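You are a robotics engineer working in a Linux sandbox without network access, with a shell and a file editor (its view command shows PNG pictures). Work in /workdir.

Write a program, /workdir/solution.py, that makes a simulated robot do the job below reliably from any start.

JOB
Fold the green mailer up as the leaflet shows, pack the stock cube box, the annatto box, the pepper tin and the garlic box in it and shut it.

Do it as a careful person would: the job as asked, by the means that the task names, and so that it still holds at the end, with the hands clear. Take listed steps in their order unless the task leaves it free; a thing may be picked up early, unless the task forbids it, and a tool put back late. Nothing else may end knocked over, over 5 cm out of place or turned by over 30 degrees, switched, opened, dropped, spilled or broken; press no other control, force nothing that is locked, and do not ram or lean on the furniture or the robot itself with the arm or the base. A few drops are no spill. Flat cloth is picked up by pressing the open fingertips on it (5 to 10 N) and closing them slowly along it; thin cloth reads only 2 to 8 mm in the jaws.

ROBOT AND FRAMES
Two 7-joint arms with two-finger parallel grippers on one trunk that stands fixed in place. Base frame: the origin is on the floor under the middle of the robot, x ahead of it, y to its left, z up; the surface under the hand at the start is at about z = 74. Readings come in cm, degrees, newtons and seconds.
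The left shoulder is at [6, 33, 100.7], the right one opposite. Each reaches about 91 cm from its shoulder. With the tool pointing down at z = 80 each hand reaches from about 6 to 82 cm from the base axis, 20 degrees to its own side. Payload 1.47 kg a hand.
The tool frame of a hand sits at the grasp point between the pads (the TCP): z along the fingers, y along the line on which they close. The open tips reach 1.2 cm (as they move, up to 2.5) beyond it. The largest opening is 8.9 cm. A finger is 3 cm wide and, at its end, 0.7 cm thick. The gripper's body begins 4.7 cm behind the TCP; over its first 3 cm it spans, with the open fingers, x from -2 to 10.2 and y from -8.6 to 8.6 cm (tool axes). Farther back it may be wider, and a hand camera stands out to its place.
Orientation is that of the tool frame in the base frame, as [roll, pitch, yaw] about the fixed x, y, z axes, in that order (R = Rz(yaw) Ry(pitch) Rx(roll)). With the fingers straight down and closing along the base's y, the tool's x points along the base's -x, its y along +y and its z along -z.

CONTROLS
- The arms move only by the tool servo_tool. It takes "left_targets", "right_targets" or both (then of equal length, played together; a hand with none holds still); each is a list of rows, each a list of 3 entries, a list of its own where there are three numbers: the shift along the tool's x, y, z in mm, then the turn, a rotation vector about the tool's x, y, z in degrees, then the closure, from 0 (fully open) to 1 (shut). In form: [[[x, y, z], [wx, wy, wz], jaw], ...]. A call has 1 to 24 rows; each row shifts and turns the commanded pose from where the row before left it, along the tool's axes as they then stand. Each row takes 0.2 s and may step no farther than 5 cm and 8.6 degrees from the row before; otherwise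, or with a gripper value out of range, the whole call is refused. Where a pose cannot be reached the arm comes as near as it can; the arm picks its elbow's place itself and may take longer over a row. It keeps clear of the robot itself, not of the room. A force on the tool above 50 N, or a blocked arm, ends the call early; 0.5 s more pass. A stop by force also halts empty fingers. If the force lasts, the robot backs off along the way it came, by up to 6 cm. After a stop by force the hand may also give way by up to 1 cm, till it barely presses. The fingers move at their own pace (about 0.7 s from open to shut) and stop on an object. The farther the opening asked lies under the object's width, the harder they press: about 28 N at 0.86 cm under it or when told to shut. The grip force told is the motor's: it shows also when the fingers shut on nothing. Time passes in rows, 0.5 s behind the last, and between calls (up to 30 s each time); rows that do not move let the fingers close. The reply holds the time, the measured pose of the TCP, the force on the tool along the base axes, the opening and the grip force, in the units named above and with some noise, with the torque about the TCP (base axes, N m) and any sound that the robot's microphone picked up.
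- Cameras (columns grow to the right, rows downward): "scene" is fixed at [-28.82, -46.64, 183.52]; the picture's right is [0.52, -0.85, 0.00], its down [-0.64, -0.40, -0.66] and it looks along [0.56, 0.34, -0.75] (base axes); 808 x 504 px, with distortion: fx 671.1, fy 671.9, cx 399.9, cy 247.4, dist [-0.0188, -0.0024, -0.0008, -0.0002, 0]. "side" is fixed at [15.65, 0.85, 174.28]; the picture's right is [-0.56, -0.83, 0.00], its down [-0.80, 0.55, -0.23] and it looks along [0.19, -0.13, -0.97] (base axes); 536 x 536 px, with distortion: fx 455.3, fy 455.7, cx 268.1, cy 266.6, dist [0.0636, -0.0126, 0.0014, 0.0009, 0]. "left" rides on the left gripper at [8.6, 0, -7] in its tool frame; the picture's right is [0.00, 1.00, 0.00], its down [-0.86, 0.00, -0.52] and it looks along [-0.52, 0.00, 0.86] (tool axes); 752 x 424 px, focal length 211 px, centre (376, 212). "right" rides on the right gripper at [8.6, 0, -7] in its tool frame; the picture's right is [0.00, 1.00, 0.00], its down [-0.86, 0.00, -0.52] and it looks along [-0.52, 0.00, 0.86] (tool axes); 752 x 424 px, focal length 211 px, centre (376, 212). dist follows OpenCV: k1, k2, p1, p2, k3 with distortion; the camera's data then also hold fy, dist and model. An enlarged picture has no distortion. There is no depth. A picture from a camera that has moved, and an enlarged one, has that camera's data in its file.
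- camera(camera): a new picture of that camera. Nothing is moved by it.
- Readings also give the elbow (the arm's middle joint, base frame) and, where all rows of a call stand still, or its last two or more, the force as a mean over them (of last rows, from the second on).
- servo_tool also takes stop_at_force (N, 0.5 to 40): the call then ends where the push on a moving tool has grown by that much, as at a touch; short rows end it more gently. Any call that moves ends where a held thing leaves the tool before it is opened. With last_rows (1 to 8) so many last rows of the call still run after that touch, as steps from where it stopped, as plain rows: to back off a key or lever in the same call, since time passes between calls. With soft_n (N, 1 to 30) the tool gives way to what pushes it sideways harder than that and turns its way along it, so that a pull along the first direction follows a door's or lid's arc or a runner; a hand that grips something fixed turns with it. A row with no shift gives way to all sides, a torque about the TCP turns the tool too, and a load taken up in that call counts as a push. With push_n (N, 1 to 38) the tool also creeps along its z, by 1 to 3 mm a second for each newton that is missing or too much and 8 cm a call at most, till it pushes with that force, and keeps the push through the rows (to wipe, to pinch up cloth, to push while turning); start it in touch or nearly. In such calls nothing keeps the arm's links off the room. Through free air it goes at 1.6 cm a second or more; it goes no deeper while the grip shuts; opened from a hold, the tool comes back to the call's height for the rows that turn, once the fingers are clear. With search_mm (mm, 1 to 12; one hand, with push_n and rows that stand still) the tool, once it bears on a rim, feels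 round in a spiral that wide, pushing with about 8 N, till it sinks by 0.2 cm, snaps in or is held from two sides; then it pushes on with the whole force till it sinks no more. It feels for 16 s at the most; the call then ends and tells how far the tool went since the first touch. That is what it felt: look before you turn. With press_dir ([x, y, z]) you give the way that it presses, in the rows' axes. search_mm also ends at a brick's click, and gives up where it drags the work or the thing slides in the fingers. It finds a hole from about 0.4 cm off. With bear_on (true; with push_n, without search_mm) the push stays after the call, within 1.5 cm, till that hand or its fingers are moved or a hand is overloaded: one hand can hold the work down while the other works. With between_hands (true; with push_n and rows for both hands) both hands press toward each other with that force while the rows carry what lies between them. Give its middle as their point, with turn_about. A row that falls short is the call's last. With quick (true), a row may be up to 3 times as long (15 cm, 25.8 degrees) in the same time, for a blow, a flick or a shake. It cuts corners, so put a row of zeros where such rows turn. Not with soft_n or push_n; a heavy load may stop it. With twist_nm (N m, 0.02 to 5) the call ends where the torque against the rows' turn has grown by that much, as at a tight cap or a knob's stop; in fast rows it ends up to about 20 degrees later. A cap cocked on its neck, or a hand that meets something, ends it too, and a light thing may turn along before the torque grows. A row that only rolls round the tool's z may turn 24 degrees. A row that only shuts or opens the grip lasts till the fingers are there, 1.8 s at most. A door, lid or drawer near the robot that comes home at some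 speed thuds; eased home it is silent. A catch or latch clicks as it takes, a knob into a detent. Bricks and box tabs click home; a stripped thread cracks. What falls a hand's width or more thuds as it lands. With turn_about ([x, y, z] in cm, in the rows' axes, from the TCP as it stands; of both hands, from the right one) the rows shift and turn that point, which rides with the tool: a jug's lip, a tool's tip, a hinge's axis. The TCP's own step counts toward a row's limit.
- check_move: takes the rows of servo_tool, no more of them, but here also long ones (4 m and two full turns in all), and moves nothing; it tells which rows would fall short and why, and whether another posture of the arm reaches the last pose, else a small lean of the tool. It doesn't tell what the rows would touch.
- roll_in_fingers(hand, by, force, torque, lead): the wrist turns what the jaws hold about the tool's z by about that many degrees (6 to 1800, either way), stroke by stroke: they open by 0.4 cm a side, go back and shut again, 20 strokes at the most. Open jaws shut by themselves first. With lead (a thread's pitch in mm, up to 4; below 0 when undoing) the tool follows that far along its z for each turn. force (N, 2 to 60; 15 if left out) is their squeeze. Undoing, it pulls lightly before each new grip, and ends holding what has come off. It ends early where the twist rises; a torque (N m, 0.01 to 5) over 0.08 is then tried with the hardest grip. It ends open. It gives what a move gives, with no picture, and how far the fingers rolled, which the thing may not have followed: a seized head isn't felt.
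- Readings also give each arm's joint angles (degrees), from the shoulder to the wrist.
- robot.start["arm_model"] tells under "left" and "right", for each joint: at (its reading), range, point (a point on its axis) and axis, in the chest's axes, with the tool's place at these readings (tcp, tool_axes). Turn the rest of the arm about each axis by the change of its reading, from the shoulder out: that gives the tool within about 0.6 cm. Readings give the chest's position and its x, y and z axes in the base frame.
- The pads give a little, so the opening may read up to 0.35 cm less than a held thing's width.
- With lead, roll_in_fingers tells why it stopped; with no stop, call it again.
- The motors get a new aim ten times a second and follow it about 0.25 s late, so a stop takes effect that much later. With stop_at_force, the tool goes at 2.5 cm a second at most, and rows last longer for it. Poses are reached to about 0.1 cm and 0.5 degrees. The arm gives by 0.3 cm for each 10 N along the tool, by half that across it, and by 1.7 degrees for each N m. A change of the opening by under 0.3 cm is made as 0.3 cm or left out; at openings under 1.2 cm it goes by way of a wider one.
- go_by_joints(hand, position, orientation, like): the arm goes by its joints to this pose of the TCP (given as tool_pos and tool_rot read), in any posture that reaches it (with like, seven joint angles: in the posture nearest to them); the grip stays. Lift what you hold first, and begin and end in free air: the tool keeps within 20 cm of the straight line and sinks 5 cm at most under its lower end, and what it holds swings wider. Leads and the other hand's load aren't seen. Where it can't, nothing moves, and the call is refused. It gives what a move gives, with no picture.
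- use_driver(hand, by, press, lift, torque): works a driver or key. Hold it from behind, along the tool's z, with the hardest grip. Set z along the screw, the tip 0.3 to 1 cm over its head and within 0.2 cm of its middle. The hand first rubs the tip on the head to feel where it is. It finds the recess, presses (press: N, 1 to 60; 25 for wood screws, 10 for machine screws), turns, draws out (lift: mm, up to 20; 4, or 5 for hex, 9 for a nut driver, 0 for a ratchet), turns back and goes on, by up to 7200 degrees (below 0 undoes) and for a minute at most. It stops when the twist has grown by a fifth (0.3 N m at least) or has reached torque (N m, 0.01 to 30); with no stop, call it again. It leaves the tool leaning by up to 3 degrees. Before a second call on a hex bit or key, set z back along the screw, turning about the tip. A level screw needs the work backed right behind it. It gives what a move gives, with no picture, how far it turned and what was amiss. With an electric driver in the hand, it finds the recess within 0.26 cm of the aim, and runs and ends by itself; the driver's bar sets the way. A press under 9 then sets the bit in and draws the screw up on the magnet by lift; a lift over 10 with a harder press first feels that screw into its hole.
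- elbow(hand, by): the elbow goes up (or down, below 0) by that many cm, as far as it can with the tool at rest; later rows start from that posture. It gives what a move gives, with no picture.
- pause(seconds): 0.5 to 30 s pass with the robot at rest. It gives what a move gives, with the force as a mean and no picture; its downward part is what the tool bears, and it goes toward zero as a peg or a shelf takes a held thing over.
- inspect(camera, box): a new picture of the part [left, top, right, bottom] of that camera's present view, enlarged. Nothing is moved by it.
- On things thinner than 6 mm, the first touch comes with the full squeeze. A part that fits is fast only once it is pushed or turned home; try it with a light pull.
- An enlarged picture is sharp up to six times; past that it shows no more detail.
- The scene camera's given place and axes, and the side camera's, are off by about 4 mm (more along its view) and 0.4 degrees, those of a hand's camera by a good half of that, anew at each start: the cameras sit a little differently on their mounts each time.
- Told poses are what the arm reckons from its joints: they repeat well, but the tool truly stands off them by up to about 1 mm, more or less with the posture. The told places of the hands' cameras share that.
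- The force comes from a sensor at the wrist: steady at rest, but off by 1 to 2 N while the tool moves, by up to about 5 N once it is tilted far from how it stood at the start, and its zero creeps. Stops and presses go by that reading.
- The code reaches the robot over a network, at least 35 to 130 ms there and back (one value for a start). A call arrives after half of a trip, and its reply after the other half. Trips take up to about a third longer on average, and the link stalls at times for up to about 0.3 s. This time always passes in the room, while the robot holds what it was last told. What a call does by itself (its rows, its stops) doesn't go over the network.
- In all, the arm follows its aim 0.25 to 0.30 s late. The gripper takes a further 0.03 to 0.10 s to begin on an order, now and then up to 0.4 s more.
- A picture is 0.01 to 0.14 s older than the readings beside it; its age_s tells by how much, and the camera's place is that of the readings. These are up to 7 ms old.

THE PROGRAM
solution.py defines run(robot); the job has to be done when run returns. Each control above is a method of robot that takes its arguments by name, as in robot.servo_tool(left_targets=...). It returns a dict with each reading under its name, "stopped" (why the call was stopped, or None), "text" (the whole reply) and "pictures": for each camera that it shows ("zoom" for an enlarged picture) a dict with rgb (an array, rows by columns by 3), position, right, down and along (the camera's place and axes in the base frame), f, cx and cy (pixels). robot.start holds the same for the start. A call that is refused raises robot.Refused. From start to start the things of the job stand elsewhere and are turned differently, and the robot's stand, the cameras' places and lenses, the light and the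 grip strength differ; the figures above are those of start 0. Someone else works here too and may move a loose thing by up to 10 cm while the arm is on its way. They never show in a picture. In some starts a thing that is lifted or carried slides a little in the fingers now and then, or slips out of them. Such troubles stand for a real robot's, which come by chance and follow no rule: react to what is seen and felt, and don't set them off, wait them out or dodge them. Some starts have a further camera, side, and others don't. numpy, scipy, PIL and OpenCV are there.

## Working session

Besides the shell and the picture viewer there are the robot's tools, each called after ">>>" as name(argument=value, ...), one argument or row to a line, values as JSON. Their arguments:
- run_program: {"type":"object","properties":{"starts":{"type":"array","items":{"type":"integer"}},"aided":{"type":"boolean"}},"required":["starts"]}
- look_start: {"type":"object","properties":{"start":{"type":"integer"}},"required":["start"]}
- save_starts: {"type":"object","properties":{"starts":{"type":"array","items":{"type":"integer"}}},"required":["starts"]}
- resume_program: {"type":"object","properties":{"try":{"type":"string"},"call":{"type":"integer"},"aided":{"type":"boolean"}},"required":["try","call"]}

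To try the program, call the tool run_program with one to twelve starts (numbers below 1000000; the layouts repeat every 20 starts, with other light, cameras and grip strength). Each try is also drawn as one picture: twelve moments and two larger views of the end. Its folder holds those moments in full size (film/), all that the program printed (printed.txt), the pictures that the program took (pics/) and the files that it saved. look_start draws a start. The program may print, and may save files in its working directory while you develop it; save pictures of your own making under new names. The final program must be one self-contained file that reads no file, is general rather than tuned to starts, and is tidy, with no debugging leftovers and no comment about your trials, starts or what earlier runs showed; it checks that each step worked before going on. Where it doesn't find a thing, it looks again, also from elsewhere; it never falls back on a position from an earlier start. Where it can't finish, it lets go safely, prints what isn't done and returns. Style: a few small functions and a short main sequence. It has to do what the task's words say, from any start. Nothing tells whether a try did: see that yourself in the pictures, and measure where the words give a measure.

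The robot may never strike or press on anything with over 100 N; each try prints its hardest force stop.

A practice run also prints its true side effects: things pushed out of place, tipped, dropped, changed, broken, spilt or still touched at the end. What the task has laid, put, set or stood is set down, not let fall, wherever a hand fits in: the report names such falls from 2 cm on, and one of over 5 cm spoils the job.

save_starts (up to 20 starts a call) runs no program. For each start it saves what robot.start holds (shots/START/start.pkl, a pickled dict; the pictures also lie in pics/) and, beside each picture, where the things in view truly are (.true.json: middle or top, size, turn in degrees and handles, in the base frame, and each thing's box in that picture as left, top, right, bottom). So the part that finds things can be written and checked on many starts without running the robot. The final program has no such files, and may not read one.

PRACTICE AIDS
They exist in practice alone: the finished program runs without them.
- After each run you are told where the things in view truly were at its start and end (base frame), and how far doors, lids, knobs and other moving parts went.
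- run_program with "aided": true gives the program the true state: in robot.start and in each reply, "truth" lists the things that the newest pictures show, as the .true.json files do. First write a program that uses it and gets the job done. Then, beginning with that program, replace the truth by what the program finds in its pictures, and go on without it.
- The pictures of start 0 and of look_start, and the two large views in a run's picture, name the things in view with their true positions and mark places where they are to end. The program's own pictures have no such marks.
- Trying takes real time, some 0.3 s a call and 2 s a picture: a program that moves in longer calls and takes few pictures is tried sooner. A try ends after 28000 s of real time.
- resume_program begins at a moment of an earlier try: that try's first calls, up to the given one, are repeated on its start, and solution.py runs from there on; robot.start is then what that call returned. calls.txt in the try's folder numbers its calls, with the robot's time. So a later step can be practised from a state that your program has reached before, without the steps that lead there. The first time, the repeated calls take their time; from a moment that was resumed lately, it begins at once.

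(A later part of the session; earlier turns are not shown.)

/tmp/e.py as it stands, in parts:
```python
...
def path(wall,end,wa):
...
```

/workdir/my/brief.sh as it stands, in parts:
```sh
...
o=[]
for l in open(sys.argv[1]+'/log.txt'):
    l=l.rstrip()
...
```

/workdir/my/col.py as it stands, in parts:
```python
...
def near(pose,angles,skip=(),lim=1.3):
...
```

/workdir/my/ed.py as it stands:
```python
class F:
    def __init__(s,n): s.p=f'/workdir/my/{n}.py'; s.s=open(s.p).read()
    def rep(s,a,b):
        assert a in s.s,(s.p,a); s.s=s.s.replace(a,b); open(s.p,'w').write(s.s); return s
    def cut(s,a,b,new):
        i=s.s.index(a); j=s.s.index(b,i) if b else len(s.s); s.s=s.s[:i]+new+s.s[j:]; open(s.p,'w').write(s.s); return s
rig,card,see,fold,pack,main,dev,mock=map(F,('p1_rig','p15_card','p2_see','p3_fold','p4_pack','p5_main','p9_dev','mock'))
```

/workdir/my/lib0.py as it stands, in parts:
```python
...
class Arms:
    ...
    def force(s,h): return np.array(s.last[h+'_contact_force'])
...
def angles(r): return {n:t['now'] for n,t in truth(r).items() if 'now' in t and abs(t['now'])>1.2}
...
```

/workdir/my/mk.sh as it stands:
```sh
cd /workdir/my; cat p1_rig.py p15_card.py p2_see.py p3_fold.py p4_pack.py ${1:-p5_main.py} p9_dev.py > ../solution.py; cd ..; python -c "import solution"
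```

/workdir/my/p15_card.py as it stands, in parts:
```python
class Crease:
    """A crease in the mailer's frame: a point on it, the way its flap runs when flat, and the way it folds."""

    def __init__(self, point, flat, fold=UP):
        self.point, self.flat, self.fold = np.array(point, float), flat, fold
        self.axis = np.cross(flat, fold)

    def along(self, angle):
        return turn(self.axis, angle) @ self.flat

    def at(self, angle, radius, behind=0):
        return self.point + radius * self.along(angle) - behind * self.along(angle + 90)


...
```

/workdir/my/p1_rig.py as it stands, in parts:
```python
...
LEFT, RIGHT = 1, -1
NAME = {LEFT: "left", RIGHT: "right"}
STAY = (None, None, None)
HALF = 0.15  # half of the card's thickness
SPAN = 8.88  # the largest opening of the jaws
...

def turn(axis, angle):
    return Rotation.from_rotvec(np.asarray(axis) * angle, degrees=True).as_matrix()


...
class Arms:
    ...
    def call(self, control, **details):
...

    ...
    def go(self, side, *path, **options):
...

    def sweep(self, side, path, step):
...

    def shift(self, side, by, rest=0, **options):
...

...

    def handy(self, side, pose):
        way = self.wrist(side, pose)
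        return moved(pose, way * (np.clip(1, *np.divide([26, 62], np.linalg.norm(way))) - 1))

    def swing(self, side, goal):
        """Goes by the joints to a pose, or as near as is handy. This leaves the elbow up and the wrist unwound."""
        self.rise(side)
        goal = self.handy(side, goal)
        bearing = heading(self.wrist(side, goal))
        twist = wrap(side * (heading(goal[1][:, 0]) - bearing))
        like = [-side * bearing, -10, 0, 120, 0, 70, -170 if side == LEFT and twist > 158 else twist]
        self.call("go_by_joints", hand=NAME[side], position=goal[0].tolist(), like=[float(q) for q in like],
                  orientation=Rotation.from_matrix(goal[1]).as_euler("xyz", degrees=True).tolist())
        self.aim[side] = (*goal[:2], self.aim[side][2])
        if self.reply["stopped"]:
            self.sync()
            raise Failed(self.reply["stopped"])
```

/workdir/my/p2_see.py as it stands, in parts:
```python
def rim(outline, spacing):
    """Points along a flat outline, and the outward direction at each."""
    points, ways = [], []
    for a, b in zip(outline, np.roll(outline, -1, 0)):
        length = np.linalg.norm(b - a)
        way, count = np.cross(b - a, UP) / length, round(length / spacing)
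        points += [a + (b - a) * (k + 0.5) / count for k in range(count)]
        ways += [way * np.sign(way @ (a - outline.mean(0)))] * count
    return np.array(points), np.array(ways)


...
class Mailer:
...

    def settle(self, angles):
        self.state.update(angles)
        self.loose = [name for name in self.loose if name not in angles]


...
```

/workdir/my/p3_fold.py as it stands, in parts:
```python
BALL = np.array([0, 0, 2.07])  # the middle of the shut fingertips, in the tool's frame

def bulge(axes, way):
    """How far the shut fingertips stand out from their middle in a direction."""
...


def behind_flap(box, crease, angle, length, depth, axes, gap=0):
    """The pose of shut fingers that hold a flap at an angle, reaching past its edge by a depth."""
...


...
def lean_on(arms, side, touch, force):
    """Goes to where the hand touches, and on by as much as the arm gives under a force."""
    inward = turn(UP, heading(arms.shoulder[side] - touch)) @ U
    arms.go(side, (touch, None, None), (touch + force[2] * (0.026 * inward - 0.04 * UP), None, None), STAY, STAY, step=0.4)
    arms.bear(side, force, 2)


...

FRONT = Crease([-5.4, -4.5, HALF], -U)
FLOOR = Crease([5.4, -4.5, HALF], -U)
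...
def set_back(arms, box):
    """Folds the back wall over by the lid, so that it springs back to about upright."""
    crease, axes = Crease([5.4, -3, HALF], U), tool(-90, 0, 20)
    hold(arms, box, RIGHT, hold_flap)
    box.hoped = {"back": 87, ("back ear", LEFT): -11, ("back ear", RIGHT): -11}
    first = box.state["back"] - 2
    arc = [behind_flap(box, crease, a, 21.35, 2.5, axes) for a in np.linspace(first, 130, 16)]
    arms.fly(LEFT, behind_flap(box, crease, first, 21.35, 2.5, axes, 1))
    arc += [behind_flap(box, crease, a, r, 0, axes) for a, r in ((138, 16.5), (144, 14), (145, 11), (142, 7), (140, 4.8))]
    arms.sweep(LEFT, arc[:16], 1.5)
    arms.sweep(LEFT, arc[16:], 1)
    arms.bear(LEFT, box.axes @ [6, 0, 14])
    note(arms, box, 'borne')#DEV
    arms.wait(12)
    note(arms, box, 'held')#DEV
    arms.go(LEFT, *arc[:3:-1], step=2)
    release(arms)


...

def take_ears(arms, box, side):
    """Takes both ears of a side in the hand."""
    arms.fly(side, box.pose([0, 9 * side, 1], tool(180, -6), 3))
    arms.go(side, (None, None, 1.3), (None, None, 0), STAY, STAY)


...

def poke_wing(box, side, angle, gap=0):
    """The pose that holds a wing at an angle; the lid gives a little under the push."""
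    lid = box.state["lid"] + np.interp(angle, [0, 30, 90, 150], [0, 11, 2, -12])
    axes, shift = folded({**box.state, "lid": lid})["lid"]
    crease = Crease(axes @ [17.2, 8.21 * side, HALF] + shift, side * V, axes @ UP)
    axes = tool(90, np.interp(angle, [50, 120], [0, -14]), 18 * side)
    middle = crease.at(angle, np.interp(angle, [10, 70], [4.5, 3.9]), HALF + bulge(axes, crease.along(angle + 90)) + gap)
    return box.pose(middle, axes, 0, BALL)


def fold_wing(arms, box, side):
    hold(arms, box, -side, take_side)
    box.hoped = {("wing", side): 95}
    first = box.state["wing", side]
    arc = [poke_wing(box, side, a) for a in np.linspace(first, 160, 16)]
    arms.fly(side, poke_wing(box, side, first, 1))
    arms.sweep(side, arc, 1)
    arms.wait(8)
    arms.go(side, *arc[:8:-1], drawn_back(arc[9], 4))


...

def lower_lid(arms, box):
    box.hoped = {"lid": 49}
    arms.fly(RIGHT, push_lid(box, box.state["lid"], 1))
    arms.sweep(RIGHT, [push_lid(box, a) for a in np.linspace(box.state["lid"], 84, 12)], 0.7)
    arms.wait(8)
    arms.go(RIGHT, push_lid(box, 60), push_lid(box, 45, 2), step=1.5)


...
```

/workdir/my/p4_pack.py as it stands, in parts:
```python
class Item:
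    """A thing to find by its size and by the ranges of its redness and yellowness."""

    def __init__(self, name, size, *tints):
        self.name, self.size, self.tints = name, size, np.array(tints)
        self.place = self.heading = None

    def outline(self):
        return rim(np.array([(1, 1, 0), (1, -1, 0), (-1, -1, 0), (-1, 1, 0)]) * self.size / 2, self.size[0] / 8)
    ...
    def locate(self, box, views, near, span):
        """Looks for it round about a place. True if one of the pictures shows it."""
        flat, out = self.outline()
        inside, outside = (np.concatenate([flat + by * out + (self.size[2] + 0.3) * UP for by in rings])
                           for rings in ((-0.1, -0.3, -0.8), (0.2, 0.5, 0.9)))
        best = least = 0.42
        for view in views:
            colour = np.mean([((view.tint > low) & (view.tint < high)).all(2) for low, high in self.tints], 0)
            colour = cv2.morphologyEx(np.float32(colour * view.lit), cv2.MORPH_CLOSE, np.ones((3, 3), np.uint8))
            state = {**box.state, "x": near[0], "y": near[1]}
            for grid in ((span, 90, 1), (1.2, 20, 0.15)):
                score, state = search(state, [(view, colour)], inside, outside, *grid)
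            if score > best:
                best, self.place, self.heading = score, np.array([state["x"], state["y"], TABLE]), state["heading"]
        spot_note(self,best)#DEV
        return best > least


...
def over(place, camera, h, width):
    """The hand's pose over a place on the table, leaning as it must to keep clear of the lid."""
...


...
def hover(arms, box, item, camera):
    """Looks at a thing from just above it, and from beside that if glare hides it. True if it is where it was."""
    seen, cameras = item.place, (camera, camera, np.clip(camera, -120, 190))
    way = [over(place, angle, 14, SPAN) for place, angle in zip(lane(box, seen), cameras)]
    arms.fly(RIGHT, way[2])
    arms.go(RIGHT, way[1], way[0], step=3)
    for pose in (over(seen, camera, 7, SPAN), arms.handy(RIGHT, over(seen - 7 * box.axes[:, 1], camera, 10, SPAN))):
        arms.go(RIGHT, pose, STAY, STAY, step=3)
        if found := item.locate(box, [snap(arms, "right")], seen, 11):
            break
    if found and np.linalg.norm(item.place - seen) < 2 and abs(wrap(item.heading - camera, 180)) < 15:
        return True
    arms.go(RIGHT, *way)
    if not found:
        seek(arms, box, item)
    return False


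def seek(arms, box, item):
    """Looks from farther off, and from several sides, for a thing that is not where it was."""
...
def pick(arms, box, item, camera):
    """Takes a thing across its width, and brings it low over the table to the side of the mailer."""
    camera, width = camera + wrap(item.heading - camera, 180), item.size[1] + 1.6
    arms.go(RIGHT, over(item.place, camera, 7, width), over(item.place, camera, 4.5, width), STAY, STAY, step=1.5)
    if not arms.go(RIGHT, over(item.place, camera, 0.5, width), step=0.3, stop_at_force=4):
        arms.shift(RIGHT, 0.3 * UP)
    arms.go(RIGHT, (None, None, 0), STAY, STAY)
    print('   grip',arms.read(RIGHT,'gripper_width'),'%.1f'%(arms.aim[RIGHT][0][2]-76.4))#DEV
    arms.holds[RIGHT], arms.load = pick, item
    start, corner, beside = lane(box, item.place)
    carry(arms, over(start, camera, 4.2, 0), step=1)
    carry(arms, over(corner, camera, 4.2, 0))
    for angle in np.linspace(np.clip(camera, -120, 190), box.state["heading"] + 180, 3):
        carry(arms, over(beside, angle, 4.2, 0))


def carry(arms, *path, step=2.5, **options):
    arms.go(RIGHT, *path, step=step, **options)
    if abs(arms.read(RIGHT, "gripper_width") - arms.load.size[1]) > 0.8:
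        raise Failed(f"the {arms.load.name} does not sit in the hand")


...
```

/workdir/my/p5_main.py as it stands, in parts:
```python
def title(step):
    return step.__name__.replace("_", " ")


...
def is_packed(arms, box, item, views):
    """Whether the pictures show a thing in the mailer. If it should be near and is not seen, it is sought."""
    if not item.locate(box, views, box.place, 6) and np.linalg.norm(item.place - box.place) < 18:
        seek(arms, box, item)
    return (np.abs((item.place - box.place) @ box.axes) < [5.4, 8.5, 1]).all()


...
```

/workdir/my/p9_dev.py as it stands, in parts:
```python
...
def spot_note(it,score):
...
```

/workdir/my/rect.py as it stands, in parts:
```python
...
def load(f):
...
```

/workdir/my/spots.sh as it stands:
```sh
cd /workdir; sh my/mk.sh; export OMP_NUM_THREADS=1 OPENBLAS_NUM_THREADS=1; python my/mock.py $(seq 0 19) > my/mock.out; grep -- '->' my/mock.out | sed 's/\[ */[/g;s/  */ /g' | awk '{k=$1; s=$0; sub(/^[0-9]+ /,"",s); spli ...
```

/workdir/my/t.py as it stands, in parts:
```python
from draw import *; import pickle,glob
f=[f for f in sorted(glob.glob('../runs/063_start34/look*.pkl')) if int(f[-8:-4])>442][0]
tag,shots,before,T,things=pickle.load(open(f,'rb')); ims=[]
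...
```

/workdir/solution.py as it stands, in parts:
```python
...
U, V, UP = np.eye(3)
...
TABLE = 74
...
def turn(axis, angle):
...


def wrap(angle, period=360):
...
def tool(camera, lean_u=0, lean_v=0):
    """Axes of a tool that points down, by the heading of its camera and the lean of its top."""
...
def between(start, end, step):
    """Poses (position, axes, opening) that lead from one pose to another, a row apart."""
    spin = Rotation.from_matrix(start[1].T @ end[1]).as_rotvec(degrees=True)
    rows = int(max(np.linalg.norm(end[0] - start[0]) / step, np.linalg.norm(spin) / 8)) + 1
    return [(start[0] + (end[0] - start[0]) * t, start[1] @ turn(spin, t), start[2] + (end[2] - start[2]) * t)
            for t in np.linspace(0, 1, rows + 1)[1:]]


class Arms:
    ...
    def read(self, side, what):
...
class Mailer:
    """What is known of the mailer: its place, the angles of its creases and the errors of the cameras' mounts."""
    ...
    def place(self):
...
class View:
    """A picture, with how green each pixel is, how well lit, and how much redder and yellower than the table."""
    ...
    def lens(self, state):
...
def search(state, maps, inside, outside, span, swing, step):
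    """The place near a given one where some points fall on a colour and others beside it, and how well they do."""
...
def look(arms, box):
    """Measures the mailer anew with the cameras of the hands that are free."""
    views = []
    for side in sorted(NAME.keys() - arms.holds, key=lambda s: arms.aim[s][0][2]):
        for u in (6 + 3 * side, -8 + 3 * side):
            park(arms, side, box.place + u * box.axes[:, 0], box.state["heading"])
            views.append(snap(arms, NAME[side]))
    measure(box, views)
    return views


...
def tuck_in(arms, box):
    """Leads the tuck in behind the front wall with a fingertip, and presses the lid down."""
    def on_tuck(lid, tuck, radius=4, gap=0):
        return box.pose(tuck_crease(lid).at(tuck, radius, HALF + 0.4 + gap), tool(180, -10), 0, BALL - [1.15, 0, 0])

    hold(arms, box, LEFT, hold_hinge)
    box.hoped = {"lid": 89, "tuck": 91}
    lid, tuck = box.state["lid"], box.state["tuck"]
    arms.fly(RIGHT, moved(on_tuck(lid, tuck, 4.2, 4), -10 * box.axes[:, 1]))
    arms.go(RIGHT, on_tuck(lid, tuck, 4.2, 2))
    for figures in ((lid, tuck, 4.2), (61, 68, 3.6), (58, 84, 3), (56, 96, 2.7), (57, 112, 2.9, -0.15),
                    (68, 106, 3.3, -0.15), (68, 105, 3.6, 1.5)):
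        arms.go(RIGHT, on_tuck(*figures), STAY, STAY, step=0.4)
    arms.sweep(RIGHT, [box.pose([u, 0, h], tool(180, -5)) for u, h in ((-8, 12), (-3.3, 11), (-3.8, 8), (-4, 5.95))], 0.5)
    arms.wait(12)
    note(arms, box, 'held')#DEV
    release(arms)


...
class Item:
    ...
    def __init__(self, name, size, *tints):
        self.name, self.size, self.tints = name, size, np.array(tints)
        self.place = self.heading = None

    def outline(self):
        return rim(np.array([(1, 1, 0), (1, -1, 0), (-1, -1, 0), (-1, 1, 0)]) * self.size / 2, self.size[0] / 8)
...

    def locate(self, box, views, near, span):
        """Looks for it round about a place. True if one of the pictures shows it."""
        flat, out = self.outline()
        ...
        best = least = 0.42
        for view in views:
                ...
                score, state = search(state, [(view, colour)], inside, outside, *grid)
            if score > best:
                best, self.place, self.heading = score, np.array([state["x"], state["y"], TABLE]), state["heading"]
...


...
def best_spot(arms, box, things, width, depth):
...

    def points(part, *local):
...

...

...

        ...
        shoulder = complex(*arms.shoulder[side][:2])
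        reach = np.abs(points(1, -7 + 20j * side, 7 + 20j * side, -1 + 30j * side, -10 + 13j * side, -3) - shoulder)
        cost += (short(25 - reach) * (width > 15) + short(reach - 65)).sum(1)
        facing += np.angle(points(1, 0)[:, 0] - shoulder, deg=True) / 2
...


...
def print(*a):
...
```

View /workdir/my/m.png

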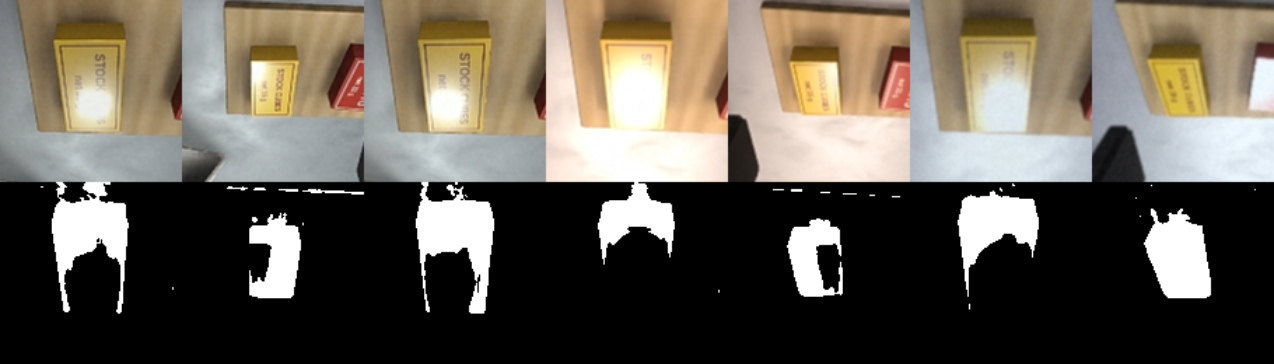

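```bash
cd /workdir && export OMP_NUM_THREADS=1 OPENBLAS_NUM_THREADS=1; cat > my/evi.py <<'P'
# offline item vision: close views, first survey, in-box checks
import sys,pickle,glob,numpy as np,multiprocessing; sys.path.insert(0,'/workdir')
import solution as S,re,inspect
S.spot_note=lambda it,b:setattr(it,'score',b)
src=inspect.getsource(S.seen_items); G={'Item':S.Item}; exec('if 1:\n'+src[src.index('    board ='):src.index('    views = []')],G)
def one(d):
    out=[]; prev=None; steps={int(m[1]):m[2] for m in re.finditer(r'STEP (\d+) put_in (.*) -?3',open(d+'/log.txt').read())}; last=None
    for f in sorted(glob.glob(d+'/look*.pkl')):
        n=int(f[-8:-4]); k=max([s for s in steps if s<n],default=None)
        if n>45 and (not steps or n<min(steps) or n>max(steps)+40): continue
        tag,shots,before,T,things=pickle.load(open(f,'rb')); box=S.Mailer(); box.__dict__=pickle.load(open(f.replace('look','box'),'rb'))[0]
        def test(kind,it,views,near,span,th):
            it.place=None; ok=it.locate(box,views,np.array(near),span)
            e=(it.place-th['centre'])@S.turn(S.UP,it.heading) if ok else np.zeros(3); out.append((kind,it.name[:5],it.score,abs(e[0]),abs(e[1]),abs(S.wrap(it.heading-th['yaw'],90)) if ok else 0,f[5:8]+f[14:16]+':'+str(n)))
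        if tag=='ITEMS':
            V=[S.View(*s) for s in shots]; b=G['board']
            if b.name in things: test('first',b,V,box.place+[10,-33,0],20,things[b.name])
            else: b.locate(box,V,box.place+[10,-33,0],20)
            for it in G['items']: test('first',it,V,b.place,15,things[it.name])
        elif k:
            it=[i for i in G['items'] if i.name==steps[k]][0]; th=prev[it.name]; near=th['centre']
            now=things[it.name]; inbox=np.linalg.norm(np.subtract(now['centre'],box.place)[:2])<7
            if now['centre'][2]<76 and not inbox: th=now
            for j,s in enumerate(s for s in shots if s[0]=='right' and s[1]['position'][2]<100): test('close' if j==0 and np.allclose(near,th['centre'],atol=1) else 'aside',it,[S.View(*s)],near,11,th)
            V=[S.View(*s) for s in shots[-4:]]
            if len(V)==4 and all(v.picture['position'][2]>100 for v in V):
                for i2 in G['items']:
                    if np.linalg.norm(np.subtract(things[i2.name]['centre'],box.place)[:2])>12: test('absent',i2,V,box.place,6,things[i2.name])
                if inbox: test('inbox',it,V,box.place,6,now)
        prev=things
    return out
R=sum(multiprocessing.Pool(2).map(one,[d for a in sys.argv[1:] for d in sorted(glob.glob('runs/'+a))],1),[])
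for key in sorted({r[:2] for r in R}):
    r=[x for x in R if x[:2]==key]; a=np.array([x[2:6] for x in r]); w=min(r,key=lambda x:x[2]*(-1 if key[0]=='absent' else 1))
    print(*key,len(r),'score %.2f %.2f %.2f'%tuple(np.percentile(a[:,0],[0,50,100])),'max err %.2f %.2f %.0f'%tuple(a[:,1:].max(0)),w[6])
P
time python my/evi.py '06[78]*'; cd my; python - <<'P'
from ed import *
pack.cut('''    def locate(self, box, views, near, span):''','''            if score > best:''','''    def rings(self, eye):
        """Points just inside and just outside its silhouette, as seen from a place in its own frame."""
        flat, out = self.outline()
        far_side = ((eye - flat) * out).sum(1, keepdims=True) < 0
        return [np.concatenate([flat + by * out + (self.base + self.size[2] * far_side) * UP for by in offsets])
                for offsets in ((-0.1, -0.3, -0.8), (0.2, 0.5, 0.9))]

    def locate(self, box, views, near, span):
        """Looks for it round about a place. True if one of the pictures shows it."""
        best = least = 0.42
        for view in views:
            colour = np.mean([((view.tint > low) & (view.tint < high)).all(2) for low, high in self.tints], 0)
            colour = cv2.morphologyEx(np.float32(colour * view.lit), cv2.MORPH_CLOSE, np.ones((3, 3), np.uint8))
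            state, eye = {**box.state, "x": near[0], "y": near[1]}, UP
            for grid in ((span, 90, 1), (2, 20, 0.4), (0.45, 8, 0.15)):
                score, state = search(state, [(view, colour)], *self.rings(eye), *grid)
                eye = (view.lens(state)[0] - [state["x"], state["y"], TABLE]) @ turn(UP, state["heading"])
''')
pack.rep("        self.place = self.heading = None\n","        self.place = self.heading = None\n        self.base = 0.8*(size[2]>1)\n")
P
cd ..; sh my/mk.sh; echo; python my/evi.py '06[78]*'
```

```text
absent annat 29 score 0.42 0.42 0.42 max err 0.00 0.00 0 06721:446
absent garli 64 score 0.42 0.42 0.50 max err 24.20 33.08 24 06727:555
absent peppe 46 score 0.42 0.42 0.42 max err 0.00 0.00 0 06721:446
absent stock 13 score 0.42 0.42 0.42 max err 0.00 0.00 0 06721:446
aside garli 2 score 0.84 0.88 0.92 max err 0.40 0.38 1 06829:572
aside peppe 1 score 0.82 0.82 0.82 max err 0.13 0.39 1 06738:519
aside stock 3 score 0.53 0.54 0.73 max err 0.73 0.39 3 06834:469
close annat 16 score 0.65 0.79 0.86 max err 0.83 0.80 3 06735:526
close garli 16 score 0.78 0.83 0.97 max err 0.81 0.38 1 06721:571
close peppe 16 score 0.59 0.76 0.86 max err 0.80 0.24 6 06835:553
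close stock 17 score 0.42 0.77 0.92 max err 1.14 1.04 3 06738:449
first annat 16 score 0.80 0.92 0.97 max err 0.54 0.39 2 06727:32
first garli 16 score 0.69 0.88 0.98 max err 0.28 0.31 3 06831:33
first peppe 16 score 0.72 0.82 0.93 max err 0.21 0.23 4 06737:34
first seaso 16 score 0.65 0.82 0.94 max err 0.93 0.76 1 06736:34
first stock 16 score 0.61 0.79 0.93 max err 0.48 0.61 3 06727:32
inbox annat 15 score 0.63 0.75 0.88 max err 0.33 0.48 7 06722:520
inbox garli 15 score 0.52 0.56 0.68 max err 1.49 1.99 38 06738:589
inbox peppe 15 score 0.60 0.76 0.96 max err 1.22 1.69 23 06836:549
inbox stock 15 score 0.52 0.62 0.71 max err 0.47 1.39 40 06721:481

absent annat 29 score 0.42 0.42 0.42 max err 0.00 0.00 0 06721:446
absent garli 64 score 0.42 0.42 0.46 max err 28.17 37.32 21 06727:555
absent peppe 46 score 0.42 0.42 0.42 max err 0.00 0.00 0 06721:446
absent stock 13 score 0.42 0.42 0.42 max err 0.00 0.00 0 06721:446
aside garli 2 score 0.55 0.63 0.71 max err 0.22 0.15 1 06722:575
aside peppe 1 score 0.58 0.58 0.58 max err 0.11 0.03 4 06738:519
aside stock 3 score 0.60 0.66 0.93 max err 0.35 0.27 1 06830:441
close annat 16 score 0.79 0.93 0.97 max err 0.70 0.52 3 06722:505
close garli 16 score 0.75 0.86 0.97 max err 0.79 0.37 2 06737:577
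close peppe 16 score 0.51 0.69 0.81 max err 0.62 0.29 5 06835:553
close stock 17 score 0.42 0.97 1.00 max err 0.45 0.46 2 06738:449
first annat 16 score 0.65 0.88 0.98 max err 0.35 0.48 3 06830:33
first garli 16 score 0.67 0.93 0.98 max err 0.38 0.30 3 06831:33
first peppe 16 score 0.59 0.62 0.67 max err 0.63 0.45 5 06832:33
first seaso 16 score 0.64 0.76 0.91 max err 5.83 0.26 1 06832:33
first stock 16 score 0.42 0.95 0.98 max err 0.33 0.36 2 06832:33
inbox annat 15 score 0.42 0.51 0.61 max err 0.36 0.94 4 06722:520
inbox garli 15 score 0.63 0.83 0.90 max err 0.60 1.58 7 06727:590
inbox peppe 15 score 0.44 0.55 0.80 max err 1.97 1.95 28 06735:616
inbox stock 15 score 0.68 0.76 0.94 max err 0.41 0.57 4 06830:456
real	0m43.992s
user	1m20.912s
sys	0m2.041s
```

```bash
cd /workdir/my && export OMP_NUM_THREADS=1 OPENBLAS_NUM_THREADS=1; python - <<'P'
from ed import *
pack.cut('''    def rings(self, eye):''','''        spot_note(self,best)#DEV''','''    def rings(self, levels):
        """Points just inside and just outside its outline, at the given heights."""
        flat, out = self.outline()
        return [np.concatenate([flat + by * out + levels * UP for by in offsets])
                for offsets in ((-0.1, -0.3, -0.8), (0.2, 0.5, 0.9))]

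    def fits(self, state, view, span):
        """Its best places in a picture: if only its top shows its colour, and if its sides do too."""
        colour = np.mean([((view.tint > low) & (view.tint < high)).all(2) for low, high in self.tints], 0)
        maps = [(view, cv2.morphologyEx(np.float32(colour * view.lit), cv2.MORPH_CLOSE, np.ones((3, 3), np.uint8)))]
        flat, out = self.outline()
        top = self.rings(self.size[2] + 0.3)
        state = search(state, maps, *top, span, 90, 0.7)[1]
        eye = (view.lens(state)[0] - [state["x"], state["y"], TABLE]) @ turn(UP, state["heading"])
        whole = self.rings(0.8 + self.size[2] * (((eye - flat) * out).sum(1, keepdims=True) < 0))
        return [search(state, maps, *rings, 1.5, 20, 0.15) for rings in (top, whole)]

    def locate(self, box, views, near, span):
        """Looks for it round about a place. True if one of the pictures shows it."""
        best = least = 0.45
        for view in views:
            for score, fit in self.fits({**box.state, "x": near[0], "y": near[1]}, view, span):
                if score > best:
                    best, self.place, self.heading = score, np.array([fit["x"], fit["y"], TABLE]), fit["heading"]
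''')
pack.rep("        self.base = 0.8*(size[2]>1)\n","")
pack.cut('''    for pose in (over(seen, camera, 7, SPAN), arms.handy''','''        if found := ''','''    asides = [arms.handy(RIGHT, over(seen + box.axes @ by, camera, 10, SPAN)) for by in ([0, -7, 0], [-7, -2, 0])]
    for pose in (over(seen, camera, 7, SPAN), *asides):
        arms.go(RIGHT, pose, STAY, STAY, step=3)
''')
main.cut('''    """Whether the pictures show a thing in the mailer.''','''    return (np.abs((item.place''','''    """Whether a thing that left the hand in or near the mailer is seen to lie in it."""
    away = np.linalg.norm(item.place - box.place)
    if away < 18 and not item.locate(box, views, item.place, 3 + away):
        seek(arms, box, item)
''')
P
cd ..; sh my/mk.sh; sed -i "s/if inbox: test('inbox',it,V,box.place,6,now)/if inbox: test('inbox',it,V,now['centre'],6,now)/" my/evi.py; time python my/evi.py '06[78]*'; grep -n "def rise" -A5 my/p1_rig.py | head -3
```

```text
absent annat 29 score 0.45 0.45 0.45 max err 0.00 0.00 0 06721:446
absent garli 64 score 0.45 0.45 0.50 max err 25.09 30.35 17 06727:555
absent peppe 46 score 0.45 0.45 0.45 max err 0.00 0.00 0 06721:446
absent stock 13 score 0.45 0.45 0.45 max err 0.00 0.00 0 06721:446
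aside garli 2 score 0.83 0.88 0.94 max err 0.43 0.36 1 06829:572
aside peppe 1 score 0.79 0.79 0.79 max err 0.07 0.35 1 06738:519
aside stock 3 score 0.59 0.62 0.92 max err 0.24 0.20 4 06830:441
close annat 16 score 0.81 0.93 0.96 max err 0.63 0.46 2 06722:505
close garli 16 score 0.83 0.89 0.96 max err 0.81 0.37 2 06721:571
close peppe 16 score 0.63 0.76 0.88 max err 0.81 0.27 4 06835:553
close stock 17 score 0.45 0.96 1.00 max err 0.77 0.49 2 06738:449
first annat 16 score 0.85 0.94 0.97 max err 0.30 0.39 3 06727:32
first garli 16 score 0.69 0.95 0.99 max err 0.32 0.31 2 06831:33
first peppe 16 score 0.71 0.82 0.93 max err 0.22 0.23 4 06737:34
first seaso 16 score 0.67 0.81 0.94 max err 0.95 0.78 1 06836:34
first stock 16 score 0.90 0.95 0.99 max err 0.27 0.45 2 06832:33
inbox annat 15 score 0.62 0.74 0.88 max err 0.31 0.42 5 06722:520
inbox garli 15 score 0.62 0.83 0.89 max err 0.61 1.61 7 06727:590
inbox peppe 15 score 0.60 0.76 0.94 max err 1.03 1.71 35 06836:549
inbox stock 15 score 0.52 0.77 0.93 max err 0.39 1.30 44 06721:481
166:    def rise(self, side):
167-        now = self.aim[side]
168-        if now[0][2] < ALOFT - 1:
real	1m40.904s
user	2m56.848s
sys	0m11.777s
```

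```bash
cd /workdir/my && python - <<'P'
from ed import *
pack.rep("item.size[1] + 1.6","item.size[1] + 2").rep("([0, -7, 0], [-7, -2, 0])","([0, -7, 0], [-5, -11, 0])")
rig.cut('''        self.call("go_by_joints", hand''','''        self.aim[side] = (*goal[:2]''','''        for higher in (6, 6, 0):
            try:
                self.call("go_by_joints", hand=NAME[side], position=goal[0].tolist(), like=[float(q) for q in like],
                          orientation=Rotation.from_matrix(goal[1]).as_euler("xyz", degrees=True).tolist())
                break
            except Failed:
                if not higher:
                    raise
                self.shift(side, higher * UP)
''')
def doc(f,head,text):
    i=f.s.index(head); j=f.s.index('\n',i)+1; pad=' '*(i-f.s.rfind('\n',0,i)+3); f.s=f.s[:j]+f'{pad}"""{text}"""\n'+f.s[j:]; f.rep('','')
doc(rig,"def handy(","The pose moved to a distance from the shoulder at which the arm is neither cramped nor stretched.")
doc(see,"def settle(","Notes panels that are now locked at the given angles.")
doc(fold,"def fold_wing(","Pushes a wing of the lid round, so that it springs back to just past square.")
doc(fold,"def lower_lid(","Folds the lid over, so that it springs back to half shut.")
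doc(pack,"def carry(","Moves the right hand, and checks that it still holds its load.")
def head(f,at,text): f.rep(at,f"# {'-'*20} {text}\n\n"+at)
head(rig,"def turn(axis","Poses and moves"); head(card,"class Crease:","The mailer's shape"); head(see,"def rim(outline","Seeing the mailer")
head(fold,"BALL = np.array","Holding and pushing card"); head(fold,"FRONT = Crease(","Front and back walls, and their ears")
head(fold,"def take_ears(","Side walls"); head(fold,"def poke_wing(","Wings, lid and tuck"); head(pack,"class Item:","Packing"); head(main,"def title(","The job")
fold.rep('''    arc += [behind_flap(box, crease, a, r, 0, axes) for a, r in ((138, 16.5), (144, 14), (145, 11), (142, 7), (140, 4.8))]
    arms.sweep(LEFT, arc[:16], 1.5)
    arms.sweep(LEFT, arc[16:], 1)
''','''    arms.sweep(LEFT, arc, 1.5)
    stroke = [behind_flap(box, crease, angle, radius, 0, axes)
              for angle, radius in ((138, 16.5), (144, 14), (145, 11), (142, 7), (140, 4.8))]
    arms.sweep(LEFT, stroke, 1)
''').rep("arms.go(LEFT, *arc[:3:-1], step=2)","arms.go(LEFT, *(arc + stroke)[:3:-1], step=2)")
fold.rep("arms.go(side, (touch, None, None), (touch + force[2] * (0.026 * inward - 0.04 * UP), None, None), STAY, STAY, step=0.4)","arms.sweep(side, [(touch, None, None), (touch + force[2] * (0.026 * inward - 0.04 * UP), None, None)], 0.4)")
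fold.rep('''    middle = crease.at(angle, np.interp(angle, [10, 70], [4.5, 3.9]), HALF + bulge(axes, crease.along(angle + 90)) + gap)
    return box.pose(middle, axes, 0, BALL)''','''    behind = HALF + bulge(axes, crease.along(angle + 90)) + gap
    return box.pose(crease.at(angle, np.interp(angle, [10, 70], [4.5, 3.9]), behind), axes, 0, BALL)''')
P
cat > final.sh <<'E'
cd /workdir/my; cat p1_rig.py p15_card.py p2_see.py p3_fold.py p4_pack.py p5_main.py | grep -v '#DEV' | sed -e :a -e '/^\n*$/{$d;N;ba' -e '}' > ../solution.py; cd ..; python -c "import solution"; python -m pyflakes solution.py 2>/dev/null; awk 'length>120{print FILENAME": "FNR" long"}' solution.py; wc -l solution.py; md5sum solution.py
E
sh final.sh; cd ..; grep -n "print\|note" solution.py; python - <<'P'
import ast,builtins
src=open('/workdir/solution.py').read(); t=ast.parse(src)
names={n.id for n in ast.walk(t) if isinstance(n,ast.Name) and isinstance(n.ctx,ast.Load)}|{n.attr for n in ast.walk(t) if isinstance(n,ast.Attribute)}
defs={n.name for n in ast.walk(t) if isinstance(n,(ast.FunctionDef,ast.ClassDef))}
st={n.id for n in ast.walk(t) if isinstance(n,ast.Name) and isinstance(n.ctx,ast.Store)}; args={n.arg for n in ast.walk(t) if isinstance(n,ast.arg)}
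print('unused',(defs|st)-names); print('undefined',{n.id for n in ast.walk(t) if isinstance(n,ast.Name)}-defs-st-args-set(dir(builtins)))
P
tail -75 solution.py
```

```text
solution.py: 938 long
solution.py: 1064 long
1246 solution.py
6827fa7ad9965c3dae8856971864ba11  solution.py
364:    """Points on the rims of the faces turned to a camera and on the lid's print, with their ways out and up."""
397:    printed = np.arange(len(pixels)) >= len(pixels) - len(PRINT[0])
399:    lines = pixels[:, None] + (offsets + (width * backed * ~printed)[:, None])[..., None] * out[:, None]
402:    offsets, lined = offsets[5:-5], backed & (printed | (width > 0.2))
1170:        print("Trying again:", why)
1240:        print("The mailer is folded, packed and shut.")
1242:        print(f"Stopped: {why}. Not done: {', '.join(map(title, stages))}.")
unused {'_', '__init__', 'run'}
undefined {'Rotation', 're', 'cv2', 'suppress', 'np', 'why', 'cdist'}
        return look(arms, box)


def until(arms, box, least, step, *details):
    """Does a step, again if need be, until the pictures show the panels at least at the given angles."""
    tries = 0
    while any(box.state[panel] < angle for panel, angle in least.items()):
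        if (tries := tries + 1) > 4:
            raise Stuck(f"the step '{title(step)}' did not work")
        attempt(arms, box, step, *details)


def fold_walls(arms, box, board, items):
    until(arms, box, {"front": 60, "back": 25}, crease_walls)
    until(arms, box, {"front": 78}, set_front)
    until(arms, box, {"back": 80}, set_back)


def fold_ears(arms, box, board, items):
    attempt(arms, box, shift_mailer, [board], take_front_from_above, 22, 11)
    for wall in ("front", "back"):
        until(arms, box, {(f"{wall} ear", RIGHT): 80}, fold_ear, RIGHT, wall)
    until(arms, box, {"back": 84}, nudge, "back")
    until(arms, box, {"front": 80}, nudge, "front")
    for wall in ("front", "back"):
        until(arms, box, {(f"{wall} ear", LEFT): 80}, fold_ear, LEFT, wall)


def fold_sides(arms, box, board, items):
    for side in (LEFT, RIGHT):
        until(arms, box, {("inner", side): 90}, roll_side, side)
    box.settle({"front": 90, "back": 90})
    for side in (RIGHT, LEFT):
        until(arms, box, {("wing", side): 87}, fold_wing, side)
    release(arms)
    look(arms, box)


def is_packed(arms, box, item, views):
    """Whether a thing that left the hand in or near the mailer is seen to lie in it."""
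    away = np.linalg.norm(item.place - box.place)
    if away < 18 and not item.locate(box, views, item.place, 3 + away):
        seek(arms, box, item)
    return (np.abs((item.place - box.place) @ box.axes) < [5.4, 8.5, 1]).all()


def pack(arms, box, board, items):
    """Stacks the things two by two in the mailer, with new tries for one that was moved or has slipped."""
    for item, v in zip(items, (3, -3, -3, 3)):
        if not any(is_packed(arms, box, item, attempt(arms, box, put_in, board, item, v)) for _ in range(6)):
            raise Stuck(f"the {item.name} is not in the mailer")


def shut_lid(arms, box, board, items):
    until(arms, box, {"lid": 40}, lower_lid)
    until(arms, box, {"tuck": 42}, crease_tuck)
    until(arms, box, {"lid": 84}, tuck_in)


def run(robot):
    arms, box = Arms(robot), Mailer()
    stages = [fold_walls, fold_ears, fold_sides, pack, shut_lid]
    try:
        find_mailer(arms, box)
        board, items = find_items(arms, box)
        while stages:
            stages[0](arms, box, board, items)
            del stages[0]
        print("The mailer is folded, packed and shut.")
    except (Failed, Stuck) as why:
        print(f"Stopped: {why}. Not done: {', '.join(map(title, stages))}.")
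        release(arms)
        for side in NAME:
            with suppress(Failed):
                arms.rise(side)
```

```bash
cd /workdir/my && python - <<'P'
from ed import *
fold.rep('''    arms.sweep(RIGHT, [box.pose([u, 0, h], tool(180, -5)) for u, h in ((-8, 12), (-3.3, 11), (-3.8, 8), (-4, 5.95))], 0.5)
''','''    onto_lid = [box.pose([u, 0, h], tool(180, -5)) for u, h in ((-8, 12), (-3.3, 11), (-3.8, 8), (-4, 5.95))]
    arms.sweep(RIGHT, onto_lid, 0.5)
''')
pack.rep('''        reach = np.abs(points(1, -7 + 20j * side, 7 + 20j * side, -1 + 30j * side, -10 + 13j * side, -3) - shoulder)
''','''        wrists = points(1, -7 + 20j * side, 7 + 20j * side, -1 + 30j * side, -10 + 13j * side, -3)
        reach = np.abs(wrists - shoulder)
''')
P
sh final.sh; awk 'length>120' ../solution.py
```

```text
solution.py: 1066 long
1248 solution.py
7ff21f3f42930cc3eaffc38a346280a1  solution.py
    """Of the two ways to take a thing, the one that suits the wrist and keeps the camera off the leaflet and the lid."""
```

```bash
cd /workdir/my && python - <<'P'
from ed import *
pack.rep("keeps the camera off the leaflet and the lid.","keeps the camera off leaflet and lid.")
P
export OMP_NUM_THREADS=1 OPENBLAS_NUM_THREADS=1; sh mk.sh; cd ..; python my/mock.py 3 8 2>&1 | grep -v -- '->' | tail -5; sh my/final.sh; cp solution.py my/final_069.py
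```

```text
crease_walls/lift:r rhand-arm 3:3 8:2
fold_ear:r hands 3:0 8:0
roll_side:l lJ7 3:3 8:3
fold_wing:r rhand-arm 3:1 8:1
crease_tuck:r arms 3:0
1248 solution.py
18897ea87a5e9e72e7b75ffda1784bf4  solution.py
```

>>> run_program(
  starts=[100,101,102,103,104,105,106,107,108,109],
  aided=false,
)

```text
start 100: the program ran to its end; ended at 1371 s after 673 calls; force stops 0; side effects: none; picture: runs/069_start100/film.png
truly, at the start (base frame, cm): green mailer middle [34.1, 6.5, 74.1], turned -96.0 degrees; stock cube box middle [48.9, -22.3, 75.8], turned 162.0 degrees; green mailer inside top [34.5, 6.5, 74.3], turned -96.0 degrees; annatto box middle [47.1, -29.1, 75.8], turned 155.0 degrees; pepper tin middle [43.8, -35.3, 75.8], turned 161.0 degrees; garlic box middle [42.0, -42.1, 75.8], turned 157.0 degrees; green mailer right lid wing middle [49.4, -5.4, 74.1], turned to 0.0 degrees (shut 90.0, open 0.0); green mailer lid middle [50.4, 4.8, 74.1], turned to -0.0 degrees (shut 90.0, open 0.0); green mailer right back ear middle [41.0, -5.6, 74.1], turned to 0.0 degrees (shut 90.0, open 0.0); green mailer back wall middle [42.4, 5.7, 74.1], turned to -0.0 degrees (shut 90.0, open 0.0); seasoning board middle [45.2, -32.9, 75.6], turned 159.0 degrees; green mailer tuck flap middle [58.2, 4.0, 74.1], turned to -0.0 degrees (shut 90.0, open 0.0); green mailer right outer wall middle [32.8, -5.6, 74.1], turned to -0.0 degrees (shut 90.0, open 0.0); green mailer right wall top middle [32.5, -8.9, 74.1], turned to 0.0 degrees (shut 90.0, open 0.0); green mailer left lid wing middle [51.6, 15.1, 74.1], turned to 0.0 degrees (shut 90.0, open 0.0); green mailer left back ear middle [43.4, 17.0, 74.1], turned to 0.0 degrees (shut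 90.0, open 0.0)
truly, at the end (base frame, cm): green mailer middle [36.0, 12.5, 74.1], turned -81.0 degrees; stock cube box middle [35.2, 15.3, 75.1], turned -170.0 degrees; green mailer inside top [36.4, 12.6, 74.3], turned -81.0 degrees; annatto box middle [36.2, 9.4, 75.1], turned -170.0 degrees; pepper tin middle [36.6, 9.3, 76.8], turned -170.0 degrees; garlic box middle [35.0, 15.2, 76.8], turned 10.0 degrees; green mailer left wall top middle [34.6, 21.4, 80.0], turned to 81.1 degrees (shut 90.0, open 0.0); green mailer left lid wing middle [34.8, 20.5, 77.8], turned to 93.9 degrees (shut 90.0, open 0.0); green mailer left outer wall middle [34.6, 21.7, 77.1], turned to 89.6 degrees (shut 90.0, open 0.0); green mailer right wall top middle [37.4, 3.6, 80.0], turned to 82.8 degrees (shut 90.0, open 0.0); green mailer left inner wall middle [34.7, 21.0, 77.2], turned to 98.1 degrees (shut 90.0, open 0.0); green mailer left front ear middle [31.6, 20.9, 77.0], turned to 89.5 degrees (shut 90.0, open 0.0); green mailer left back ear middle [37.5, 21.9, 76.9], turned to 89.5 degrees (shut 90.0, open 0.0); green mailer right front ear middle [34.4, 3.1, 77.0], turned to 89.5 degrees (shut 90.0, open 0.0); green mailer right lid wing middle [37.3, 4.5, 77.7], turned to 92.5 degrees (shut 90.0, open 0.0); green mailer right outer wall middle [37.5, 3.3, 77.1], turned to 89.6 degrees (shut 90.0, open 0.0)
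truly, parts that move: green mailer right lid wing turns from 90 (shut) to 0 (open) degrees: 0 at the start, 0 to 156.3 on the way, 92.5 at the end; green mailer lid turns from 90 (shut) to 0 (open) degrees: -0 at the start, -6.8 to 89.6 on the way, 89.6 at the end; green mailer right back ear turns from 90 (shut) to 0 (open) degrees: 0 at the start, -20.7 to 151.9 on the way, 89.5 at the end; green mailer back wall turns from 90 (shut) to 0 (open) degrees: -0 at the start, -0.1 to 145.2 on the way, 91.3 at the end; green mailer tuck flap turns from 90 (shut) to 0 (open) degrees: -0 at the start, -0 to 106.6 on the way, 90 at the end; green mailer right outer wall turns from 90 (shut) to 0 (open) degrees: -0 at the start, -0 to 90.4 on the way, 89.6 at the end; green mailer right wall top turns from 90 (shut) to 0 (open) degrees: 0 at the start, -0.5 to 99.1 on the way, 82.8 at the end; green mailer left lid wing turns from 90 (shut) to 0 (open) degrees: 0 at the start, 0 to 158.5 on the way, 93.9 at the end
Trying again: the hand met something on its way down
The mailer is folded, packed and shut.

start 101: the program ran to its end; ended at 1378 s after 660 calls; force stops 0; side effects: none; picture: runs/069_start101/film.png
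truly, at the start (base frame, cm): green mailer middle [31.7, 15.5, 74.1], turned -80.0 degrees; stock cube box middle [37.3, -19.4, 75.8], turned -75.0 degrees; green mailer inside top [32.1, 15.5, 74.3], turned -80.0 degrees; annatto box middle [43.9, -17.2, 75.8], turned -82.0 degrees; pepper tin middle [50.9, -16.5, 75.8], turned -76.0 degrees; garlic box middle [57.6, -14.3, 75.8], turned -80.0 degrees; green mailer right lid wing middle [49.8, 8.3, 74.1], turned to 0.0 degrees (shut 90.0, open 0.0); green mailer right back ear middle [41.8, 5.8, 74.1], turned to 0.0 degrees (shut 90.0, open 0.0); green mailer back wall middle [39.9, 17.0, 74.1], turned to -0.0 degrees (shut 90.0, open 0.0); green mailer lid middle [47.9, 18.4, 74.1], turned to -0.0 degrees (shut 90.0, open 0.0); seasoning board middle [48.1, -16.7, 75.6], turned -78.0 degrees; green mailer tuck flap middle [55.6, 19.9, 74.1], turned to -0.0 degrees (shut 90.0, open 0.0); green mailer right outer wall middle [34.0, 3.4, 74.1], turned to -0.0 degrees (shut 90.0, open 0.0); green mailer right wall top middle [34.6, 0.2, 74.1], turned to 0.0 degrees (shut 90.0, open 0.0); green mailer left lid wing middle [46.1, 28.6, 74.1], turned to 0.0 degrees (shut 90.0, open 0.0); green mailer right inner wall middle [35.1, -2.9, 74.1], turned to 0.0 degrees (shut 90.0, open 0.0)
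truly, at the end (base frame, cm): green mailer middle [33.7, 18.2, 74.1], turned -73.0 degrees; stock cube box middle [33.0, 21.1, 75.1], turned 17.0 degrees; green mailer inside top [34.0, 18.3, 74.3], turned -73.0 degrees; annatto box middle [34.7, 15.2, 75.1], turned 17.0 degrees; pepper tin middle [34.3, 15.3, 76.8], turned 18.0 degrees; garlic box middle [32.1, 20.8, 76.8], turned -162.0 degrees; green mailer left wall top middle [31.0, 26.8, 80.0], turned to 80.9 degrees (shut 90.0, open 0.0); green mailer right wall top middle [36.4, 9.6, 80.0], turned to 82.2 degrees (shut 90.0, open 0.0); green mailer left lid wing middle [31.3, 25.8, 77.8], turned to 94.9 degrees (shut 90.0, open 0.0); green mailer left outer wall middle [30.9, 27.1, 77.1], turned to 89.6 degrees (shut 90.0, open 0.0); green mailer left back ear middle [33.8, 27.7, 76.9], turned to 89.5 degrees (shut 90.0, open 0.0); green mailer left inner wall middle [31.1, 26.4, 77.2], turned to 98.3 degrees (shut 90.0, open 0.0); green mailer left front ear middle [28.0, 25.9, 77.0], turned to 89.5 degrees (shut 90.0, open 0.0); green mailer right front ear middle [33.4, 8.7, 77.0], turned to 89.5 degrees (shut 90.0, open 0.0); green mailer right lid wing middle [36.1, 10.5, 77.7], turned to 92.4 degrees (shut 90.0, open 0.0); green mailer right outer wall middle [36.5, 9.3, 77.1], turned to 89.6 degrees (shut 90.0, open 0.0)
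truly, parts that move: green mailer right lid wing turns from 90 (shut) to 0 (open) degrees: 0 at the start, 0 to 155.9 on the way, 92.4 at the end; green mailer right back ear turns from 90 (shut) to 0 (open) degrees: 0 at the start, -20.3 to 151.3 on the way, 89.5 at the end; green mailer back wall turns from 90 (shut) to 0 (open) degrees: -0 at the start, -0.1 to 145 on the way, 91.3 at the end; green mailer lid turns from 90 (shut) to 0 (open) degrees: -0 at the start, -7.5 to 89.7 on the way, 89.6 at the end; green mailer tuck flap turns from 90 (shut) to 0 (open) degrees: -0 at the start, -0 to 113.7 on the way, 89.9 at the end; green mailer right outer wall turns from 90 (shut) to 0 (open) degrees: -0 at the start, -0 to 90.4 on the way, 89.6 at the end; green mailer right wall top turns from 90 (shut) to 0 (open) degrees: 0 at the start, -0.5 to 99.2 on the way, 82.2 at the end; green mailer left lid wing turns from 90 (shut) to 0 (open) degrees: 0 at the start, 0 to 160.5 on the way, 94.9 at the end
The mailer is folded, packed and shut.

start 102: the program ran to its end; ended at 1385 s after 682 calls; force stops 0; side effects: none; picture: runs/069_start102/film.png
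truly, at the start (base frame, cm): green mailer middle [34.2, 19.3, 74.1], turned -113.0 degrees; stock cube box middle [34.1, -14.6, 75.8], turned -110.0 degrees; green mailer inside top [34.5, 19.1, 74.3], turned -113.0 degrees; annatto box middle [40.8, -16.6, 75.8], turned -117.0 degrees; pepper tin middle [46.9, -20.2, 75.8], turned -111.0 degrees; garlic box middle [53.6, -22.2, 75.8], turned -115.0 degrees; green mailer lid middle [49.3, 12.9, 74.1], turned to -0.0 degrees (shut 90.0, open 0.0); green mailer back wall middle [41.8, 16.1, 74.1], turned to -0.0 degrees (shut 90.0, open 0.0); green mailer right lid wing middle [45.4, 3.4, 74.1], turned to 0.0 degrees (shut 90.0, open 0.0); green mailer right back ear middle [37.3, 5.6, 74.1], turned to 0.0 degrees (shut 90.0, open 0.0); green mailer tuck flap middle [56.5, 9.9, 74.1], turned to -0.0 degrees (shut 90.0, open 0.0); green mailer left lid wing middle [53.4, 22.4, 74.1], turned to 0.0 degrees (shut 90.0, open 0.0); green mailer left back ear middle [46.1, 26.6, 74.1], turned to 0.0 degrees (shut 90.0, open 0.0); green mailer right outer wall middle [29.4, 8.0, 74.1], turned to -0.0 degrees (shut 90.0, open 0.0); green mailer right wall top middle [28.2, 5.0, 74.1], turned to 0.0 degrees (shut 90.0, open 0.0); green mailer left outer wall middle [38.9, 30.6, 74.1], turned to -0.0 degrees (shut 90.0, open 0.0)
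truly, at the end (base frame, cm): green mailer middle [36.9, 17.5, 74.1], turned -76.0 degrees; stock cube box middle [35.9, 20.3, 75.1], turned 15.0 degrees; green mailer inside top [37.2, 17.6, 74.3], turned -76.0 degrees; annatto box middle [37.5, 14.4, 75.1], turned 14.0 degrees; pepper tin middle [37.6, 14.6, 76.8], turned 14.0 degrees; garlic box middle [36.0, 20.4, 76.8], turned 14.0 degrees; green mailer left wall top middle [34.7, 26.2, 80.0], turned to 82.0 degrees (shut 90.0, open 0.0); green mailer right wall top middle [39.1, 8.7, 80.0], turned to 85.0 degrees (shut 90.0, open 0.0); green mailer left lid wing middle [34.9, 25.3, 77.7], turned to 94.1 degrees (shut 90.0, open 0.0); green mailer left outer wall middle [34.6, 26.5, 77.1], turned to 89.6 degrees (shut 90.0, open 0.0); green mailer left inner wall middle [34.8, 25.8, 77.2], turned to 97.2 degrees (shut 90.0, open 0.0); green mailer left front ear middle [31.7, 25.5, 77.0], turned to 89.5 degrees (shut 90.0, open 0.0); green mailer left back ear middle [37.5, 26.9, 76.9], turned to 89.5 degrees (shut 90.0, open 0.0); green mailer right front ear middle [36.1, 8.0, 77.0], turned to 89.5 degrees (shut 90.0, open 0.0); green mailer right lid wing middle [38.8, 9.6, 77.7], turned to 92.1 degrees (shut 90.0, open 0.0); green mailer right outer wall middle [39.1, 8.4, 77.1], turned to 89.5 degrees (shut 90.0, open 0.0)
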